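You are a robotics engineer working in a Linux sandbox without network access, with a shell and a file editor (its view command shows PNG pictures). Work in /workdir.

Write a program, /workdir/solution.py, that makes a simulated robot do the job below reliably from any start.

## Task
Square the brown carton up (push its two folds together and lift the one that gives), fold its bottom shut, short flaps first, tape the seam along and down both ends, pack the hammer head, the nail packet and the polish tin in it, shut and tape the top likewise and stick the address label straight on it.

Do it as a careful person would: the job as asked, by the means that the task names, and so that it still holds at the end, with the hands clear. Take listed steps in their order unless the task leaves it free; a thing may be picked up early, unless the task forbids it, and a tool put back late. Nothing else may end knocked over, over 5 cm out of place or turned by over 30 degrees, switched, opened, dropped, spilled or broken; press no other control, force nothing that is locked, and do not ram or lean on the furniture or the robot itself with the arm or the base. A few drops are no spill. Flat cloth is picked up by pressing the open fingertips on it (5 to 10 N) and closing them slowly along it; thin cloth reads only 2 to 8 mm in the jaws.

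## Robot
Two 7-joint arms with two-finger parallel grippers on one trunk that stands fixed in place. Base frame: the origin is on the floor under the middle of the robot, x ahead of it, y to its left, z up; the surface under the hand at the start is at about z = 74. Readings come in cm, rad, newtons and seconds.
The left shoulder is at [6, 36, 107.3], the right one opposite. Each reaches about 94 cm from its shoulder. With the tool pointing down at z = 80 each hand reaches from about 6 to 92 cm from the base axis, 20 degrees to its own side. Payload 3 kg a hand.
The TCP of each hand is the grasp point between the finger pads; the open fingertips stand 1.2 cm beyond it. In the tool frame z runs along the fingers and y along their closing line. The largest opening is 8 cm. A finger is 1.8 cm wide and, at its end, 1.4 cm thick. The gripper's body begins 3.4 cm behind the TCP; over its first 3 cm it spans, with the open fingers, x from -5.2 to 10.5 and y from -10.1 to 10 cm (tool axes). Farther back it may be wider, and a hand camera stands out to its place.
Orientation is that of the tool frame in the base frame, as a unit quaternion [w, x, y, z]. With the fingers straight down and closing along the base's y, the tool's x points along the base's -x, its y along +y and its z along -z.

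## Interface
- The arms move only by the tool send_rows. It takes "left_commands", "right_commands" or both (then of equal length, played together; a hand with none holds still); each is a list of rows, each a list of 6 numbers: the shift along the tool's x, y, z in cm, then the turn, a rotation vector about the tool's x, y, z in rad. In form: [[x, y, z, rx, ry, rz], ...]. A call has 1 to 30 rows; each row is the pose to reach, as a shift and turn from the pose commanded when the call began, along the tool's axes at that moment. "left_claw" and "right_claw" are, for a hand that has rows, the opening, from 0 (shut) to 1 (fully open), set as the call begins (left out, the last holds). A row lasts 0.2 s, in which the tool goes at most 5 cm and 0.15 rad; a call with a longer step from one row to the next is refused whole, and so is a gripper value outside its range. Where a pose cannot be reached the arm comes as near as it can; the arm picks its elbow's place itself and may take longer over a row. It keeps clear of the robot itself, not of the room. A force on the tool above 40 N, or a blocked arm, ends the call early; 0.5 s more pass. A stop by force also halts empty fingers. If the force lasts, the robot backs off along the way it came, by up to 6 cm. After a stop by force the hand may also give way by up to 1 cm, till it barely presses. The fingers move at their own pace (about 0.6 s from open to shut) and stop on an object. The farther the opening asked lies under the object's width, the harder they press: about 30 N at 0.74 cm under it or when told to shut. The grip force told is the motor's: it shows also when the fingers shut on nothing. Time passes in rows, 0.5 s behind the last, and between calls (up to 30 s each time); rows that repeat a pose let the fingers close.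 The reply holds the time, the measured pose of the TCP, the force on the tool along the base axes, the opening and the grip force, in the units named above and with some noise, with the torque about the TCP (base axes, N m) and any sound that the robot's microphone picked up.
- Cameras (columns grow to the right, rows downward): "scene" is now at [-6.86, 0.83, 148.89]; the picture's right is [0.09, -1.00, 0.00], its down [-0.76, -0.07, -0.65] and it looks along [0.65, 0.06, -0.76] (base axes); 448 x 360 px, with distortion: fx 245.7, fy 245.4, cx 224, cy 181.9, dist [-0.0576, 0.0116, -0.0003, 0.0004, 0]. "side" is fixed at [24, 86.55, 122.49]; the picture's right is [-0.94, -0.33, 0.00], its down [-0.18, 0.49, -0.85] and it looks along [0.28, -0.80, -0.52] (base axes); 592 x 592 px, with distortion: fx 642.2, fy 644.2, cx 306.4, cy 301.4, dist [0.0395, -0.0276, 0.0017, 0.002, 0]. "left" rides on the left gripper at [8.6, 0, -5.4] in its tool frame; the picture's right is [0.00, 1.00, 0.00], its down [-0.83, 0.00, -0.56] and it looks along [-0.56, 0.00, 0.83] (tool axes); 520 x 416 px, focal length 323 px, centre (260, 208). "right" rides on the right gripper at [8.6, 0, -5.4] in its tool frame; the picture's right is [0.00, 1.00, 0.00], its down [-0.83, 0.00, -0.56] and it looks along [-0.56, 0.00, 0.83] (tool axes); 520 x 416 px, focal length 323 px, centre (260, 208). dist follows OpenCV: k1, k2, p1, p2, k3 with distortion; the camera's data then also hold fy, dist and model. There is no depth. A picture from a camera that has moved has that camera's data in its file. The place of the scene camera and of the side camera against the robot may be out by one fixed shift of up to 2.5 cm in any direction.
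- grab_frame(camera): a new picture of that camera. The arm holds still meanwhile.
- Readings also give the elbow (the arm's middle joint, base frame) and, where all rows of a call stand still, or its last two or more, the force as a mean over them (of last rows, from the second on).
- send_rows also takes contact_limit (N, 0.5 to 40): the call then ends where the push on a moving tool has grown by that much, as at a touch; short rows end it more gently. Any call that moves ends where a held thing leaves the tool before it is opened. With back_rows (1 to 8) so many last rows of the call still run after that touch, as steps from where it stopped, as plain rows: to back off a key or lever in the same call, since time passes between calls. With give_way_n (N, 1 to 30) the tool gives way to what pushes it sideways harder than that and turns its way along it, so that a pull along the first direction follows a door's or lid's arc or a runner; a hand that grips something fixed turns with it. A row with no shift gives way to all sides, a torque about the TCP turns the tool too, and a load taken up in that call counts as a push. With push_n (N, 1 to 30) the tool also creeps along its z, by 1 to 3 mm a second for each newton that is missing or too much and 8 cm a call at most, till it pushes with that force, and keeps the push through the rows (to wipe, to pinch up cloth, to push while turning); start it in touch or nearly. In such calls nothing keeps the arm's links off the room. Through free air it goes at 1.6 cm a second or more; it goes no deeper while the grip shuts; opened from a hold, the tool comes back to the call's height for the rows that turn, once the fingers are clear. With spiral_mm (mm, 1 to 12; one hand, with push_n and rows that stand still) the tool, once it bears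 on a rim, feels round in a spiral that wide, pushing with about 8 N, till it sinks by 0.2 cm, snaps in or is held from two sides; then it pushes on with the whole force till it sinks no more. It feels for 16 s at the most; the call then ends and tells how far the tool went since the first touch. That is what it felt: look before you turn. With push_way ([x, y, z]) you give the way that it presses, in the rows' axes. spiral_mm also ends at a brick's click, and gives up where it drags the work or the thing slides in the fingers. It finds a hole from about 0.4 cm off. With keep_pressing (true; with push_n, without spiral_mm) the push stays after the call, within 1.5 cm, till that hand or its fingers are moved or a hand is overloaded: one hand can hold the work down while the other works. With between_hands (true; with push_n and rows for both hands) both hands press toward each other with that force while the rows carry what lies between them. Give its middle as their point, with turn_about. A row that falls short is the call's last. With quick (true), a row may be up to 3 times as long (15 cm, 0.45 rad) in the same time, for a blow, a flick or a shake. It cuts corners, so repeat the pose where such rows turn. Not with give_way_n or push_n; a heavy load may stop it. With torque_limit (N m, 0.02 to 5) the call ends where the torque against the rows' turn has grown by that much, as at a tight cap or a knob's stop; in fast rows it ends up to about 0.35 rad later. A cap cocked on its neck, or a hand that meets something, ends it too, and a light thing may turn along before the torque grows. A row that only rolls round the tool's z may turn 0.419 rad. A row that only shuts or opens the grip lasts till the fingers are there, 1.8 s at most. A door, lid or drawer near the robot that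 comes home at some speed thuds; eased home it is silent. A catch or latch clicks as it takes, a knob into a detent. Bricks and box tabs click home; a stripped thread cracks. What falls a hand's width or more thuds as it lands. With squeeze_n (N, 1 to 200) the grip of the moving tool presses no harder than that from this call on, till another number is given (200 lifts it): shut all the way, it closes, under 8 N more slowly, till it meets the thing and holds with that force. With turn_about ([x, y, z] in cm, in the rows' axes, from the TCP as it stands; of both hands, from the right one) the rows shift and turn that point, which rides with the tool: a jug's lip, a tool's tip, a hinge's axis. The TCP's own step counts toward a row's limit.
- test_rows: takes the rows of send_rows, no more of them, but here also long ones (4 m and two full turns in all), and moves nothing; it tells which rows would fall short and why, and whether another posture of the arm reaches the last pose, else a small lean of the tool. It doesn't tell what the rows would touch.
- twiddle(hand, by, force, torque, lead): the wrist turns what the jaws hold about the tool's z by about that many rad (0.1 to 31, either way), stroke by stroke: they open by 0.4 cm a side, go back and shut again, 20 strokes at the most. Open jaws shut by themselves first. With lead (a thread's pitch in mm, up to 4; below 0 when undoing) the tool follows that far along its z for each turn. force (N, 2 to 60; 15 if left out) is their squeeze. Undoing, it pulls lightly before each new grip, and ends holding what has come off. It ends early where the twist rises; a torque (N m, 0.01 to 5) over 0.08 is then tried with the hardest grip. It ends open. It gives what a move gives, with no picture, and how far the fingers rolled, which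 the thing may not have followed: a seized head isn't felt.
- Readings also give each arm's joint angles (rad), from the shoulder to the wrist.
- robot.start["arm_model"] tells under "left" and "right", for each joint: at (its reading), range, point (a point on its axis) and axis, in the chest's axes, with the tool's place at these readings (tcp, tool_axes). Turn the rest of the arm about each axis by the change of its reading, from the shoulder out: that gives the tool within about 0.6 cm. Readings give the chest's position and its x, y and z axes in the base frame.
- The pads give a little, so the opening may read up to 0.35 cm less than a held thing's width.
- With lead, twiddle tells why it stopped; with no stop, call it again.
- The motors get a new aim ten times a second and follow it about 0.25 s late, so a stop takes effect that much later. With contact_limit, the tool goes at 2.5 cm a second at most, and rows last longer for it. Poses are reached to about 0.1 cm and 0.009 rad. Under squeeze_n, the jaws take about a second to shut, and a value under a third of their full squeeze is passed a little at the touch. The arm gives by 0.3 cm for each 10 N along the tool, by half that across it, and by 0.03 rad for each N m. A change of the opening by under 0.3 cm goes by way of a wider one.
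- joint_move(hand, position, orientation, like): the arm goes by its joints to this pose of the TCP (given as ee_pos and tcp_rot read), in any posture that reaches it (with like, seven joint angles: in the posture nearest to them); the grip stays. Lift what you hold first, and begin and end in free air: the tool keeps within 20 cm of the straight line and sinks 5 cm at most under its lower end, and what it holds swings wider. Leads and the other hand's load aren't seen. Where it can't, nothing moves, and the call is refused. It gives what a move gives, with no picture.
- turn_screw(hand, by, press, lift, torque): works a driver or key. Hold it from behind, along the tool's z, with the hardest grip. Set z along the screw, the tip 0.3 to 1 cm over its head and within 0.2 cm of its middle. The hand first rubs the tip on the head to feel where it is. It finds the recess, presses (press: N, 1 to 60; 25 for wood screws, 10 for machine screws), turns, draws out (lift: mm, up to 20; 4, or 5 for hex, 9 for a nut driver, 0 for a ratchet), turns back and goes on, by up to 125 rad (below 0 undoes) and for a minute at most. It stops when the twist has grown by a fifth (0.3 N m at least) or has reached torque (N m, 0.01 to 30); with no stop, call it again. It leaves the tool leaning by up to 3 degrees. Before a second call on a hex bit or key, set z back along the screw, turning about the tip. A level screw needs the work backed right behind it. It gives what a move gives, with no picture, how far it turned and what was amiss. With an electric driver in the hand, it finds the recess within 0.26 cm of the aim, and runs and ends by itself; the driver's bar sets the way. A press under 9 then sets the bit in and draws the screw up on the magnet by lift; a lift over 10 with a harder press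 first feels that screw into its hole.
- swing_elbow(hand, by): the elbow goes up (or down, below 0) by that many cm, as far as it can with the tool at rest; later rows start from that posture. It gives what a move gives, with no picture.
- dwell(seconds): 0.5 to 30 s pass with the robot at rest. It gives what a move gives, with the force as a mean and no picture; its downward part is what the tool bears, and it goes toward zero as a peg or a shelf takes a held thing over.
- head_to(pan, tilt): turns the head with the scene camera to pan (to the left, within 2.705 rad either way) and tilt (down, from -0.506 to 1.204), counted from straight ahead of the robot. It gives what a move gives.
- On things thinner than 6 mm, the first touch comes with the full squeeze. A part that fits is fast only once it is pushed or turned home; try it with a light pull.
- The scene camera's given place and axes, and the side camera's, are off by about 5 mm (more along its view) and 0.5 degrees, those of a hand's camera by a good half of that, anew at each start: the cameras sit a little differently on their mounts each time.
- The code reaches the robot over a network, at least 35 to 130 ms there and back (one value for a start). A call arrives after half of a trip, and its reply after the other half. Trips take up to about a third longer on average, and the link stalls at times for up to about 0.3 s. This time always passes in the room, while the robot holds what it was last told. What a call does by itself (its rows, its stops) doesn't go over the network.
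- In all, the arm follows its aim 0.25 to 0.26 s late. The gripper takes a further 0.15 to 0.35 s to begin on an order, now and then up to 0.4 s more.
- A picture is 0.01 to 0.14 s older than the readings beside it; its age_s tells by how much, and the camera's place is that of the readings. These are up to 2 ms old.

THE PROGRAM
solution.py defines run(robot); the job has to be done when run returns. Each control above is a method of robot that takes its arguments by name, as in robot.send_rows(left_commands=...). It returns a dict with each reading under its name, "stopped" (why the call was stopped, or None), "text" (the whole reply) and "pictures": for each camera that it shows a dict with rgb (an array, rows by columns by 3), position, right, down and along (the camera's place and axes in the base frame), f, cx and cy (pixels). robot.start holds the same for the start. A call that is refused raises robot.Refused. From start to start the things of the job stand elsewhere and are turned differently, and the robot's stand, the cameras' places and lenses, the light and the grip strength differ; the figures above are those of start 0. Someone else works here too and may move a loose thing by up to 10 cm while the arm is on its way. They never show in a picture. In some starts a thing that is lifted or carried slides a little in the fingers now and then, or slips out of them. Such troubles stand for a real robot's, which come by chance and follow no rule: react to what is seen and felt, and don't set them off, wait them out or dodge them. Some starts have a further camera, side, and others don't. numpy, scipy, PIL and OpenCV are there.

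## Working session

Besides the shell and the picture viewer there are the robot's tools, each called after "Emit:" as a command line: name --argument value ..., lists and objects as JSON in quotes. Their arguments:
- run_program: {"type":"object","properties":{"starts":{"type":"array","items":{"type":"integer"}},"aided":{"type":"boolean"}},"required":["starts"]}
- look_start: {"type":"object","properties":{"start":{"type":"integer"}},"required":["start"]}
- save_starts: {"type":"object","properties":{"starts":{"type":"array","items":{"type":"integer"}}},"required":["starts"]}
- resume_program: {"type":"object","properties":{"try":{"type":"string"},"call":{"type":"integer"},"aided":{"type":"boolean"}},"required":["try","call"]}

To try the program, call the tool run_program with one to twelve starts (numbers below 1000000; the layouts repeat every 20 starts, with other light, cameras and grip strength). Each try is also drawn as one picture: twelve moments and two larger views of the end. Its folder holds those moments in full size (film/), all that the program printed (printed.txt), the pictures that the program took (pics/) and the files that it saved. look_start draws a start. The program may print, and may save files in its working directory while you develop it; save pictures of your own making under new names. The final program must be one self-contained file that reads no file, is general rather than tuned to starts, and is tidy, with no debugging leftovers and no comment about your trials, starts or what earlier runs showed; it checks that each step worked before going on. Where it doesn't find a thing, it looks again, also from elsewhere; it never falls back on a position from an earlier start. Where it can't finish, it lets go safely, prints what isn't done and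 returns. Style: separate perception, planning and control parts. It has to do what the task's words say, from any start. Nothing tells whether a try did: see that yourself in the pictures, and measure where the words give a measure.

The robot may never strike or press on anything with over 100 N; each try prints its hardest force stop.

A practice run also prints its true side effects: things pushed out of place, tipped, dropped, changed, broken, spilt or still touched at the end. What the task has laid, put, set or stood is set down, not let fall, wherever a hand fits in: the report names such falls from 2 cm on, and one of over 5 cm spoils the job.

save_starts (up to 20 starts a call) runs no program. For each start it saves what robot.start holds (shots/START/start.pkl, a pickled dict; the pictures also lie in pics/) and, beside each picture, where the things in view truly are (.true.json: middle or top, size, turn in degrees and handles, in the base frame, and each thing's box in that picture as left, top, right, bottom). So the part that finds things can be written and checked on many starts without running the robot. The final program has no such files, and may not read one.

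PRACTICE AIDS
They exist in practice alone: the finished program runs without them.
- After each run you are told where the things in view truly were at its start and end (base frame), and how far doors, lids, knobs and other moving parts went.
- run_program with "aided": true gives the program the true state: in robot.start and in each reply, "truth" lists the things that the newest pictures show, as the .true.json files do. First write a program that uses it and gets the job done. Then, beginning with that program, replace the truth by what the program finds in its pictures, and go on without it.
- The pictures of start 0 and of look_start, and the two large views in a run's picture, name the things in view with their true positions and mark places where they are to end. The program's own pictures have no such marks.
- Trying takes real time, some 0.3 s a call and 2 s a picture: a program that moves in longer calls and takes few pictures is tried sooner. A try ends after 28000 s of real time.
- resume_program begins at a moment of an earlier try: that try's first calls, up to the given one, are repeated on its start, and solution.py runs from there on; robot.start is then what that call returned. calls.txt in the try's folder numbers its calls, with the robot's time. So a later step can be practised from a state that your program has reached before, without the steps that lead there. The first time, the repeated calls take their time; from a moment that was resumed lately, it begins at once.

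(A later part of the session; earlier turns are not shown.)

```bash
cd /workdir && wc -l src/*.py && cat build.py
```

```text
   158 src/a_geometry.py
   177 src/b_models.py
   345 src/c_perception.py
   430 src/d_planning.py
    97 src/dev.py
   141 src/e_control.py
   629 src/f_job.py
  1977 total
"""python build.py final | dev [tries=N] [last=K] [from=RUN:STEP]"""
import sys, glob, pickle
src = ''.join(open(f).read() for f in sorted(glob.glob('/workdir/src/[a-f]_*.py')))
if sys.argv[1] == 'dev':
    o = dict(a.split('=') for a in sys.argv[2:]); R = None
    if 'from' in o:
        run, step = o['from'].split(':'); R = pickle.load(open(glob.glob('/workdir/runs/%s*' % run)[0] + '/states.pkl', 'rb'))[int(step)]
        print('resume', glob.glob('/workdir/runs/%s*' % run)[0].split('/')[-1], 'call', R['call'])
    src += '\nARM_MODEL = %r\n' % pickle.load(open('/workdir/shots/0/start.pkl', 'rb'))['arm_model']
    src += open('/workdir/src/dev.py').read() + '\nTRIES, LAST, RESUME, FILM = %s, %s, %r, %r\n' % (o.get('tries', 1), o.get('last', 99), R, (o.get('film', '').split(','), int(o.get('rows', 8)), o.get('cam', 'scene')))
open('/workdir/solution.py', 'w').write(src); compile(src, 'solution.py', 'exec')
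```

```bash
cd /workdir && cat src/f_job.py
```

```text
# ======================================================================================================
# The job
# ======================================================================================================

def check(condition, complaint):
    if not condition:
        raise Trouble(complaint)


class Job:
    """The steps of the job, each of which looks first, acts and then checks its result."""

    def __init__(self, robot):
        self.hands = Hands(robot)
        self.first_views = [View.of(hand, picture) for hand, picture in robot.start['pictures'].items() if hand in SIDE]
        self.arms = {hand: Arm(robot.start['arm_model'][hand], vec(*robot.start['chest position'])) for hand in SIDE}
        self.cameras = self.table = self.site = self.carton = None
        self.expected = None    # the state that the carton is being brought into
        self.pinning = False    # whether the left hand is holding the flaps down
        self.places = {}        # the frame of each thing that lies on the table
        self.held = None        # the hand that carries something, that thing and the pose for putting it back
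        self.rests = {}         # where each thing lay that was taken up and is not back yet

    def steps(self):
        return [('find the things', self.survey),
                ('square the carton up', self.square_up),
                ('stand the carton on its top', self.stand_up),
                ('fold the short bottom flaps', self.fold_short_flaps),
                ('turn the seam into reach', self.spin),
                ('shut and tape the bottom', self.shut_and_tape),
                ('turn the carton upright', self.overturn),
                ('spread the long top flaps', self.splay),
                *[(f'pack the {item.name}', lambda item=item: self.pack(item)) for item in ITEMS],
                ('fold the short top flaps', self.fold_short_flaps),
                ('shut and tape the top', self.shut_and_tape),
                ('stick the label on', self.label)]

    # ---- looking

    @property
    def height(self):
        """The height at which the hands pass over the carton and the small things."""
        tops = [np.vstack(carton.bulk)[:, 2].max() for carton in (self.carton, self.expected) if carton]
        return max([TABLE_HEIGHT + FEEDER_TOP] + tops) + HEADROOM

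    def view(self, hand):
        return self.cameras.develop(self.hands.view(hand))

    def parts(self, *leaving_out):
        """The parts of all that is on the table, but for some things."""
        parts = [part for thing, place in self.places.items() if thing not in leaving_out for part in place.place(thing.bulk)]
        return parts + (self.carton.bulk if self.carton and FLAT not in leaving_out else [])

    def point_cameras(self, frame, poses):
        """Bring the hands that are free to their poses, each on its own side; returns those hands."""
        poses = {hand: pose for hand, pose in poses.items() if hand == 'right' or not self.pinning}
        for hand, pose in poses.items():
            if SIDE[hand] * (self.hands.aim[hand][0] - frame.origin)[1] < -12:
                self.hands.travel(self.height, frame, **{hand: pose})
        self.hands.travel(self.height, frame, FULL_OPENING, hold=3, **poses)
        return list(poses)

    def photograph(self, viewpoints):
        middle = Frame(vec(0, 6, TABLE_HEIGHT))
        return [self.hands.view(hand) for numbers in viewpoints for hand in self.point_cameras(middle, survey_poses(*numbers))]

    def find(self, thing, views, reach=None):
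        """Look for a thing in some views, within a reach of its last place or anywhere, and note where it is."""
        allowed = on_table(self.table) & (within(self.places[thing], reach) if reach else True)
        arguments = (views, TABLE_HEIGHT, self.parts(thing), allowed)
        found = (find_feeder(*arguments) if thing is FEEDER else find_flat(*arguments, self.places.get(FLAT)) if thing is FLAT
                 else find_thing(thing, *arguments))
        if found:
            self.places[thing] = found
        return found

    def find_again(self, thing, views):
        """Look for a thing near its last place, and then all over the table."""
        found = self.find(thing, views, 14)
        for viewpoints in (SURVEY, SECOND_SURVEY):
            if not found:
                views = views + [self.cameras.develop(view) for view in self.photograph(viewpoints)]
                found = self.find(thing, views)
        check(found, f'the {thing.name} is not to be seen')
        return found

    def look_out(self):
        """Views from opposite corners of the site, by the hands that are free."""
        hands = self.point_cameras(lookout_frame(self.site), lookout_poses())
        for hand in hands:
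            self.hands.unwind(hand)
        return [self.view(hand) for hand in hands]

    def look_at_carton(self, *alternatives):
        """Find the carton as it should be now, as it was, or in one of some other states; returns the views."""
        guesses, views = [guess for guess in (self.expected, self.carton, *alternatives) if guess], self.look_out()
        known = hand_parts(self.hands.pose('left'), self.hands.width('left')) if self.pinning else ()
        found = find_carton(views, guesses, known)
        if not found:
            views += [self.cameras.develop(view) for view in self.photograph(SURVEY)]
            found = find_carton(views, guesses, known)
        check(found, 'the carton does not look as it should')
        self.carton, self.expected = found, None
        return views

    def sees_inside(self, item):
        """Look down into the carton for an item."""
        pose = self.carton.frame.pose(viewpoint((-3, 0, 33), 0, 20))
        self.make_way('left', pose)
        self.hands.travel(self.height, opening=FULL_OPENING, hold=3, left=pose)
        return coloured_area([self.view('left')], item.colour, self.carton.frame.moved(3.5 * EZ), LENGTH / 2 - 1, WIDTH / 2 - 1) > 9

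    def survey(self):
        views, wanted = list(self.first_views), (LEAFLET, FEEDER, GUN, FLAT, TIN, PACKET, HAMMER)
        for viewpoints in (SURVEY, SECOND_SURVEY):
            views += self.photograph(viewpoints)
            self.cameras, self.places = Cameras(views, TABLE_HEIGHT), {}
            developed = [self.cameras.develop(view) for view in views]
            self.table = find_table(developed, TABLE_HEIGHT)
            missing = [thing.name for thing in wanted if not self.find(thing, developed)]
            if not missing:
                break
        check(not missing, 'not found: ' + ', '.join(missing))

    def choose_site(self, work, yaws):
        """The best frame for some work: clear of what must stay put and, if that can be, of the items and near the carton."""
        near = self.carton.frame if self.carton else self.places[FLAT]
        items = [Obstacles(place.place(item.parts)) for item, place in self.places.items() if item in ITEMS]

        def cost(frame):
            return 0.005 * frame.gap(near) + 0.1 * sum(item.clearance(frame.to_base(work.low_space)) < 1 for item in items)

        self.site = work.best_frame(self.arms, Obstacles(self.parts(FLAT, *ITEMS)), self.table, yaws, cost)

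    # ---- handling loose things

    def make_way(self, hand, goal):
        """Park the other hand if it stands near the way to a goal."""
        other, = set(SIDE) - {hand}
        if not self.pinning and SIDE[hand] * (goal[0] - self.hands.aim[other][0])[1] < 33:
            aside = np.clip(SIDE[other] * goal[0][1] + 34, 54, 68)
            self.hands.travel(self.height, **{other: (vec(44, aside * SIDE[other], TABLE_HEIGHT + 35), upright())})

    def approach(self, thing, plan, height=13.0):
        """Bring a hand over a thing until it has seen it stay in place. plan() gives the hand, its pose and maybe more."""
        for _ in range(4):
            planned = plan()
            check(planned, f'no hand gets at the {thing.name}')
            hand, pose, *more = planned
            before = self.places[thing]
            self.make_way(hand, pose)
            over = shifted(pose, height * EZ)
            self.hands.travel(self.height, opening=FULL_OPENING, hold=3, **{hand: over})
            now = self.find_again(thing, [self.view(hand)]).nearest_turn(before, min(thing.period, 180) if thing in ITEMS else 360)
            if before.gap(now) < 1.2 and abs(now.yaw - before.yaw) < 10 and np.allclose(self.hands.aim[hand][0], over[0], atol=1):
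                return hand, now.pose(before.local_pose(pose)), *more
        raise Trouble(f'the {thing.name} does not stay in one place')

    def take(self, thing, hand, pose, widths, opening):
        self.hands.go(hand, shifted(pose, 4.5 * EZ), opening=opening)
        check(not self.hands.touch(hand, pose, 6, step=0.6), f'the fingers met something beside the {thing.name}')
        self.hands.grip(hand, 0)
        check(widths[0] < self.hands.width(hand) < widths[1], f'the {thing.name} is not in the fingers')
        self.held = hand, thing, self.rests.setdefault(thing, self.places[thing]).pose(self.places[thing].local_pose(pose))

    def set_down(self, hand, pose):
        """Lower what a hand holds until it, or the hand, is borne, and let go."""
        self.hands.touch(hand, shifted(pose, -1.5 * EZ), 3)
        self.hands.grip(hand, self.hands.width(hand) + 1.0, 4)
        self.held = None
        self.hands.shift(hand, 14 * EZ)

    def put_back(self):
        hand, thing, pose = self.held
        self.hands.go(hand, shifted(pose, 18 * EZ), shifted(pose, 2.5 * EZ), hold=3)
        self.set_down(hand, pose)
        self.places[thing] = self.rests.pop(thing)

    def drag(self, item, plan):
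        """Drag an item under the fingertips; plan() gives the hand, its pose and the shift."""
        hand, pose, shift = self.approach(item, plan)
        self.make_way(hand, shifted(pose, shift))
        self.hands.go(hand, shifted(pose, 0.8 * EZ), opening=0)
        self.hands.push(8, **{hand: []})
        self.hands.push(8, step=1.0, hold=2, **{hand: [shifted(self.hands.aim[hand], shift)]})
        self.hands.shift(hand, 3 * EZ, 13 * EZ)
        self.hands.grip(hand, FULL_OPENING)
        self.places[item] = Frame(self.places[item].origin + shift, self.places[item].yaw)
        self.find_again(item, [self.view(hand)])

    def clear_away(self, items, space, bulk):
        """Drag items out of a space (points), to where a hand can lift them beside some bulk. Returns whether any needed it."""
        def good(item, places, room, *ignored):
            grasps = plan_grasps(item, places, Obstacles(self.parts(FLAT, item, *ignored) + bulk), self.arms)
            return [grasp and Obstacles(place.place(item.parts)).clearance(space) > room for place, grasp in zip(places, grasps)]

        def plan(item, *ignored):
            return plan_drag(item, self.places[item], Obstacles(self.parts(item, *ignored)), self.table, self.arms,
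                             lambda places: good(item, places, 2.2, *ignored))

        for drags in range(6):
            misplaced = [item for item in items if not good(item, [self.places[item]], 1.0)[0]]
            if not misplaced:
                return drags > 0
            item = max(misplaced, key=lambda item: self.places[item].gap(self.site))
            if not plan(item):
                past_others = plan(item, *ITEMS)
                check(past_others, f'there is no free place for the {item.name}')
                lane = np.vstack([self.places[item].to_base(1.5 * cloud(item.parts)) + share * past_others[2] for share in np.linspace(0, 1, 9)])
                self.clear_away([other for other in items if other is not item], np.vstack([space, lane]), bulk)
            self.drag(item, lambda: plan(item))
        raise Trouble('the items stay in the way')

    # ---- squaring up

    def lay_out(self):
        work = squaring_work()
        self.choose_site(work, (-15, -10, -5, 0))
        for _ in range(5):
            flat = self.places[FLAT]
            turn = wrap(self.site.yaw - flat.yaw)
            in_place = flat.gap(self.site) < 0.9 and abs(turn) < 3
            goal = flat if in_place else Frame(self.site.origin, flat.yaw + np.clip(turn, -100, 100))
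            way, swept = plan_slide(flat, goal, self.parts(FLAT, *ITEMS), self.parts(FLAT, LEAFLET, FEEDER, GUN), self.table)
            self.clear_away(ITEMS, np.vstack([swept, self.site.to_base(work.low_space)]), [])
            if self.find_again(FLAT, self.look_out()).gap(flat) > 1.2:
                continue
            if in_place:
                return
            self.slide(self.places[FLAT], way)
            self.find_again(FLAT, self.look_out())
        raise Trouble('the flat carton did not follow the fingers')

    def slide(self, flat, way):
        hands = self.hands
        hands.travel(self.height, flat, 2.5, **sliding_poses(way[-1].yaw - flat.yaw, 2.2))
        hands.push(8, left=[], right=[])
        for first in range(0, len(way), 20):
            grip, part = {hand: flat.local_pose(hands.aim[hand]) for hand in SIDE}, way[first:first + 20]
            hands.push(8, step=2.0, swing=0.1, hold=2, **together(*[held_at(frame, grip) for frame in part]))
            flat = self.places[FLAT] = part[-1]

    def break_open(self, flat):
        """Push the flat carton's folds together and lift the right one, which gives."""
        hands = self.hands
        hands.travel(self.height, flat, 4.8, **fold_grip(1.1, 0.8))
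        hands.move(flat, step=0.4, **together(fold_grip(1.1), fold_grip(0.5)))
        hands.move(flat, step=0.15, hold=3, **together(fold_grip(-0.3)))
        check(2 < hands.load('left', 'right') < 24, 'the folds are not between the fingers')
        slack = (10 - hands.load('left', 'right')) * FOLD_GIVE
        hands.move(flat, step=0.15, **together(fold_grip(-0.3 - slack)))
        hands.shift('right', 1.2 * EZ, step=0.3)
        hands.move(flat, step=0.1, hold=5, **together(opening_poses(*OPENING[0, :-1], 1.22 + slack)))
        hands.move(flat, step=0.15, **together(opening_poses(*OPENING[0])))
        self.expected = Carton(flat, (30,))
        hands.move(flat, hold=3, **opening_way(OPENING[:4]))
        check(1.5 < hands.load('left', 'right') < 15, 'the fold did not give')

    def square_up(self):
        """Open the carton and bend its walls past square, since they spring back."""
        hands = self.hands
        if self.carton:
            middle = self.site.to_local(self.carton.frame.origin)[1]
            flat, keys = self.carton.frame.moved(-middle * EY), reopening_keys(self.carton.bends[0], middle)
            hands.travel(self.height, flat, 4.8, **opening_poses(*keys[0, :-1], -1.5))
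            hands.move(flat, step=0.3, **together(opening_poses(*keys[0])))
        else:
            self.lay_out()
            flat, keys = self.places[FLAT], OPENING[3:]
            self.break_open(flat)
            del self.places[FLAT]
        self.expected = Carton(flat.moved(LYING_PLACE), (84,))
< truncated lines 275-353 >
....carton.frame.yaw - end.yaw) < 10 and self.carton.frame.gap(end) < 3, 'the carton did not turn with its flap')

    def splay(self):
        """Bend the long flaps outward until they stay level, so that a hand can reach deep into the carton."""
        self.hands.travel(self.height, self.carton.frame, 4, **splaying_poses(10, 9))
        self.sweep(splaying_poses, (10, 6), (-10, 5.5), (-30, 5), *[(angle, 4.2) for angle in range(-50, -156, -15)])
        self.hands.wait(10)
        self.sweep(splaying_poses, *[(angle, 4.5) for angle in range(-140, -49, 15)], (-40, 9))
        self.expected = replace(self.carton, bends=SPREAD)
        self.look_at_carton()
        check(max(self.carton.bends[:2]) < -70, 'the long flaps did not stay spread')

    def fold_long_flaps(self, *which):
        """Raise the long flaps on the sides of some hands if they are spread, fold them and hold them down."""
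        def raising(*key):
            return {hand: raising_poses(*key)[hand] for hand in which}

        def folding(*key):
            return {hand: long_flap_poses(self.carton.stance, *key)[hand] for hand in which}

        start = min(bend for hand, bend in zip(SIDE, self.carton.bends) if hand in which)
        if start < -50:
            self.hands.travel(self.height, self.carton.frame, 4, **raising(-102, 8))
            self.sweep(raising, *[(angle, np.interp(angle, (-75, -40), (6.4, 5.5))) for angle in np.linspace(-102, 8, 9)])
            self.hands.wait(5)
            self.sweep(raising, (-15, 5.5), (-35, 5.5), (-45, 8.5))
        start = np.clip(start, -20, 0) - 22
        self.hands.travel(self.height, self.carton.frame, 1.0, **folding(start, 9))
        self.sweep(folding, (start, 5.5))
        jammed = self.sweep(folding, (-10, 5.5), (15, 5), (30, 5), (45, 5), (60, 5), (75, 4.6), limits={'contact_limit': 16})
        check(not jammed, 'the long flaps catch on the short ones')
        self.sweep(folding, (85, 4.2), (93, 4))
        self.hands.wait(10)

    def shut_long_flaps(self):
        """Fold both long flaps, and end with the left hand pressing on both, astride the seam."""
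        hands, frame, stance = self.hands, self.carton.frame, self.carton.stance

        def straddle(*key):
            return {'left': straddling_pose(stance, *key)}

        if self.carton.bends[0] < -50:
            # The contents keep the short flaps from being creased enough to stay level, so one hand holds them down.
            hands.travel(self.height, frame, FULL_OPENING, left=holding_pose(3))
            hands.go('left', holding_pose(-0.7), frame=frame, step=0.8)
            self.fold_long_flaps('right')
            hands.push(12, keep=True, right=[])
            hands.shift('left', (0, 1, 3), (0, 9, 10), frame=frame)
            self.fold_long_flaps('left')
        else:
            self.fold_long_flaps('left', 'right')
            hands.push(12, keep=True, right=[])
        hands.go('left', *[long_flap_poses(stance, *key)['left'] for key in ((60, 5), (30, 5), (0, 6), (-10, 8))], frame=frame, step=1.0)
        hands.travel(frame.origin[2] + stance.top + 10, frame, STRADDLE_OPENING, **straddle(-10, 8))
        self.sweep(straddle, (-5, 6), (20, 5.2), (40, 5), (60, 4.5), (75, 4.2), (88, 3.8))
        self.pin()
        check(abs(frame.to_local(hands.pose('left')[0])[2] - straddle(90, 3.8)['left'][0][2]) < 0.7, 'the long flaps do not lie flat')
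        hands.shift('right', (1, -1, 3), (3, -8, 8), frame=frame)
        self.carton = replace(self.carton, bends=SHUT)

    def pin(self):
        self.hands.push(17, keep=True, left=[])
        self.pinning = True

    # ---- taping

    def roller(self):
        """Where the right hand means the gun's roller to be, in the carton's frame."""
        position, axes = self.carton.frame.local_pose(self.hands.aim['right'])
        return position + axes @ ROLLER_IN_HAND

    def roll(self, *keys, force=None, way=None, **options):
        """Take the roller through (x, z, tilt) keys, pressing along a way if a force is given."""
        poses, frame = [roller_pose(*key) for key in keys], self.carton.frame
        if force:
            return self.hands.push(force, unit(way), frame, **{'step': 0.5, 'hold': 3, **options}, right=poses)
        return self.hands.go('right', *poses, frame=frame, **{'step': 0.4, 'swing': 0.05, 'hold': 4, **options})

    def drag_on_roller(self):
        return (self.carton.frame.axes.T @ self.hands.force('right'))[0]

    def roll_along_wall(self, end, *keys):
        """Feel for the far (1) or the near (-1) wall and press the roller along it through (z, tilt) keys; returns the wall's x."""
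        met = self.hands.touch('right', roller_pose(self.roller()[0] - 3.2 * end, *keys[0]), 2.5, self.carton.frame, 0.25)
        check(met, 'the roller does not meet the wall')
        touching, depth = self.roller()[0], TAPE_PRESSURE * roller_give(keys[0][1])
        for z, tilt in keys:
            for _ in range(4):
                self.roll((touching - end * depth, z, tilt))
                missing = TAPE_PRESSURE - end * self.drag_on_roller()
                if abs(missing) < 1.0 or missing > 0 and depth == MOST_GIVE:
                    break
                depth = min(depth + missing * roller_give(tilt), MOST_GIVE)
            check(3 < end * self.drag_on_roller() < 9, 'the roller does not bear on the wall')
        return touching - end * ROLLER_RADIUS

    def tape_far_end(self):
        """Roll up the far wall and over its edge; returns the edge's x."""
        top, low = self.carton.stance.top, leg_end(self.carton.stance)
        self.roll(*taping_keys(self.carton.stance)[:3], step=4, swing=0.12)
        edge = self.roll_along_wall(1, (low, FAR_TILT), (low + 1.3, FAR_TILT), (low + 2.6, FAR_TILT), (top - 0.6, TOP_TILT))
        self.roll((self.roller()[0], top + 0.5, TOP_TILT), (edge + 0.1, top + 1.3, TOP_TILT), (edge, top + 1.8, TOP_TILT))
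        for inward in (0.5, 1.0, 1.6):
            self.roll((self.roller()[0], top + 2, TOP_TILT), (edge - inward, top + 2, TOP_TILT), (edge - inward, top + 1.5, TOP_TILT), hold=1)
            self.roll((edge - inward, top + 1.5, TOP_TILT), force=7, way=-EZ, hold=6)
            if self.drag_on_roller() < 1.8:
                return edge
        raise Trouble('the roller does not get over the far edge')

    def roll_on_top(self, x, tilt):
        self.roll((x, self.roller()[2], tilt), force=7, way=-EZ)
        check(abs(self.drag_on_roller()) < 3.5 and abs(self.roller()[2] - ROLLER_RADIUS - self.carton.stance.top) < 2, 'the roller does not run on the seam')

    def tape_seam(self, edge):
        """Roll to the near edge; on the way the left hand moves aside. Returns the height of the roller's middle on the lid."""
        for x in (7.5, 5):
            self.roll_on_top(x, TOP_TILT)
        level, way = self.roller()[2] + 0.2, steadying_way(self.carton.stance)
        if self.carton.frame.to_local(self.hands.aim['left'][0])[1] < 3:
            self.hands.go('left', *way, frame=self.carton.frame, step=2)
            self.pin()
        for x, tilt in ((-3, -20), (edge + 1.2, EDGE_TILT)):
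            self.roll_on_top(x, tilt)
        return level

    def tape_near_end(self, edge, level):
        """Roll off the near edge and down the wall, and tip the gun up until its blade cuts the tape."""
        top, low, clear = level - ROLLER_RADIUS, leg_end(self.carton.stance), edge - ROLLER_RADIUS - 0.8
        self.roll((edge - 0.6, self.roller()[2], EDGE_TILT), (clear, self.roller()[2], EDGE_TILT - 8), (clear, top - 1.4, NEAR_TILT))
        wall = self.roll_along_wall(-1, *[(z, NEAR_TILT) for z in (top - 1.4, top - 0.7, low + 2, low + 0.3)])
        self.roll((self.roller()[0], low + 1, -55))
        wall += 0.4
        for tilt in (-45, -41, -39, -37, -35, -34, -33, -32):
            self.hands.go('right', cutting_pose(wall, low + 1, tilt), frame=self.carton.frame, step=0.5, swing=0.05, hold=2)
            if self.hands.heard('snap'):
                break
            wall += 0.1 * (3.5 + self.drag_on_roller())
        check(self.hands.heard('snap'), 'the tape was not cut')
        self.roll(*taping_keys(self.carton.stance)[-3:], step=3, swing=0.12, hold=1)

    def run_gun(self):
        self.look_at_carton()
        hand, pose = self.approach(GUN, lambda: ('right', self.places[GUN].pose(GUN_GRASP)), 17)
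        self.take(GUN, hand, pose, (GUN_HANDLE - 0.4, GUN_HANDLE + 0.4), 4.8)
        self.hands.shift(hand, 2 * EZ, (10 + self.carton.stance.top) * EZ, hold=3)
        near_edge = self.tape_far_end() - 2 * END
        self.tape_near_end(near_edge, self.tape_seam(near_edge))
        self.put_back()

    def shut_and_tape(self):
        if self.carton.bends == SHUT:
            self.hands.travel(self.height, self.carton.frame, STRADDLE_OPENING, left=shifted(straddling_pose(self.carton.stance, 90, 3.8), 0.6 * EZ))
            self.pin()
        else:
            self.shut_long_flaps()
        self.persist('run the tape gun over the seam', self.run_gun, self.free_hand)
        self.hands.shift('left', (0, 2, 4), frame=self.carton.frame)
        self.pinning = False
        views = self.look_at_carton()
        for end in (1, -1):
            self.hands.travel(self.height, self.carton.frame, hold=3, right=end_viewpoint(self.carton.stance, end))
            views.append(self.view('right'))
        seam, legs = measure_tape(views, self.carton)
        self.note('tape', seam, legs)
        check(seam > 0.9 and min(legs) > 3, 'the tape does not run along the seam and down both ends')

    def note(self, *what):
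        pass

    # ---- packing

    def bring(self, item):
        """Carry an item into the carton and set it down there."""
        hands, frame = self.hands, self.carton.frame

        def plan():
            return plan_grasps(item, [self.places[item]], Obstacles(self.parts(item)), self.arms)[0]

        if not plan():
            self.clear_away([other for other in ITEMS if other in self.places], frame.origin[None], self.carton.bulk)
        hand, pose = self.approach(item, plan)
        self.take(item, hand, pose, (item.size[2] - 0.6, item.size[1] + 0.6), grasp_opening(item))
        x, y, yaw = PACKING[item]
        aside = frame.to_local(pose[0])[1]
        height = CARRY_HEIGHT if abs(aside) > 15 else CARRY_HEIGHT + 7
        hands.travel(TABLE_HEIGHT + height, frame, **{hand: (vec(x, np.sign(aside) * 16, height), upright(yaw))})
        hands.go(hand, *[(vec(x, y, z), upright(yaw)) for z in (height, UPRIGHT.top - 1)], frame=frame, step=3, hold=3)
        check(hands.width(hand) > 2, f'the {item.name} slipped out')
        self.set_down(hand, frame.pose((vec(x, y, UPRIGHT.top - 3), upright(yaw))))

    def pack(self, item):
        if not (item in self.rests and self.sees_inside(item)):
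            self.bring(item)
            check(self.sees_inside(item), f'the {item.name} is not in the carton')
        self.look_at_carton()
        del self.places[item]

    # ---- labelling

    def label(self):
        hands = self.hands
        hand, _ = self.approach(FEEDER, lambda: ('left', self.places[FEEDER].pose((vec(-4, 0, FEEDER_TOP), upright()))), 11)
        feeder, frame = self.places[FEEDER], self.carton.frame
        around, held = label_scoop()
        hands.travel(TABLE_HEIGHT + 20, feeder, 2.2, left=shifted(around, (-3.5, 0, 0)))
        hands.go('left', around, frame=feeder, step=0.8, hold=2)
        hands.go('left', around, held, frame=feeder, step=0.35, hold=4, opening=0)
        hands.shift('left', (0.3, 0, 2), (1.5, 0, 5), (2, 0, 10), frame=feeder, step=0.5, hold=2)
        hands.travel(TABLE_HEIGHT + 22, frame, left=label_laying_pose(5.9, 8))
        hands.go('left', *[label_laying_pose(*key) for key in ((6.3, 5.8), (7.2, 4.5), (7.8, 3.5))], frame=frame, step=0.4, hold=2)
        check(coloured_area([self.view('left')], LABEL.colour, frame.moved(LABEL_PLACE + 3 * EX), 2, 3) > 5, 'the label is not in the fingers')
        hands.travel(self.height, frame, 0, right=shifted(label_pinning_pose(5), (0, -2, 0)))
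        hands.go('right', label_pinning_pose(0.8), frame=frame, step=1.5)
        hands.push(6, keep=True, right=[])
        hands.grip('left', 1.6, 4)
        hands.shift('left', (-1, 0.5, 0), (-2.5, 1.5, 0), (-4, 4, 1), frame=frame, step=0.4)
        hands.shift('right', 4 * EZ, step=1.5)
        hands.travel(self.height, lookout_frame(self.site), FULL_OPENING, left=lookout_poses()['left'])
        for x in (3.3, 1.1, -1.1, -3.3):
            hands.travel(frame.origin[2] + UPRIGHT.top + 5, frame, 1.6, right=tip_at(LABEL_PLACE + vec(x, 0, 0.6), upright()))
            hands.push(6, right=[])
        views = self.look_at_carton()
        frame = self.carton.frame
        label = find_thing(LABEL, views, frame.origin[2] + UPRIGHT.top, (), within(frame, 11))
        check(label, 'the label is not on the carton')
        self.note('label', frame.to_local(label.origin), wrap(label.yaw - frame.yaw, 180))
        check(abs(wrap(label.yaw - frame.yaw, 180)) < 5, 'the label is not straight')

    # ---- trying again

    def persist(self, name, step, recover):
        """Try a step up to three times, with a recovery before each new try."""
        for tried in range(3):
            try:
                if tried:
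                    recover()
                return step()
            except Trouble as trouble:
                print(f'Trying to {name}: {trouble}.')
        raise Trouble(f'three tries to {name} failed')

    def free_hand(self):
        """Put back what a hand still carries."""
        if self.held and self.hands.width(self.held[0]) > 1:
            hand, frame = self.held[0], self.carton.frame
            x, _, z = frame.to_local(self.hands.aim[hand][0])
            self.hands.shift(hand, (np.clip(x / 6, -2, 2), 0, 1), (np.clip(x / 6, -2, 2), 0, max(self.carton.stance.top + 22 - z, 9)), frame=frame, step=2)
            self.put_back()
        self.held = None

    def let_go(self):
        """Put back what a hand still carries and draw both hands out of the work."""
        self.free_hand()
        self.pinning = False
        self.hands.move(step=1.0, **{hand: [shifted(pose, -4 * pose[1][:, 2])] for hand, pose in self.hands.aim.items()})

    def recover(self):
        """Let go, and see what state the carton is in."""
        self.let_go()
        last = self.expected or self.carton
        if last:
            self.look_at_carton(*[replace(last, bends=bends) for bends in (STANDING_STATES if last.stance else LYING_STATES)])
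            if not self.carton.stance and self.carton.bends[0] < 12:
                self.places[FLAT], self.carton = self.carton.frame, None


def run(robot):
    job = Job(robot)
    steps = job.steps()
    try:
        while steps:
            job.persist(*steps[0], job.recover)
            del steps[0]
    except Trouble:
        print('Not done: ' + '; '.join(name for name, _ in steps) + '.')
        with contextlib.suppress(Trouble):
            job.let_go()
```

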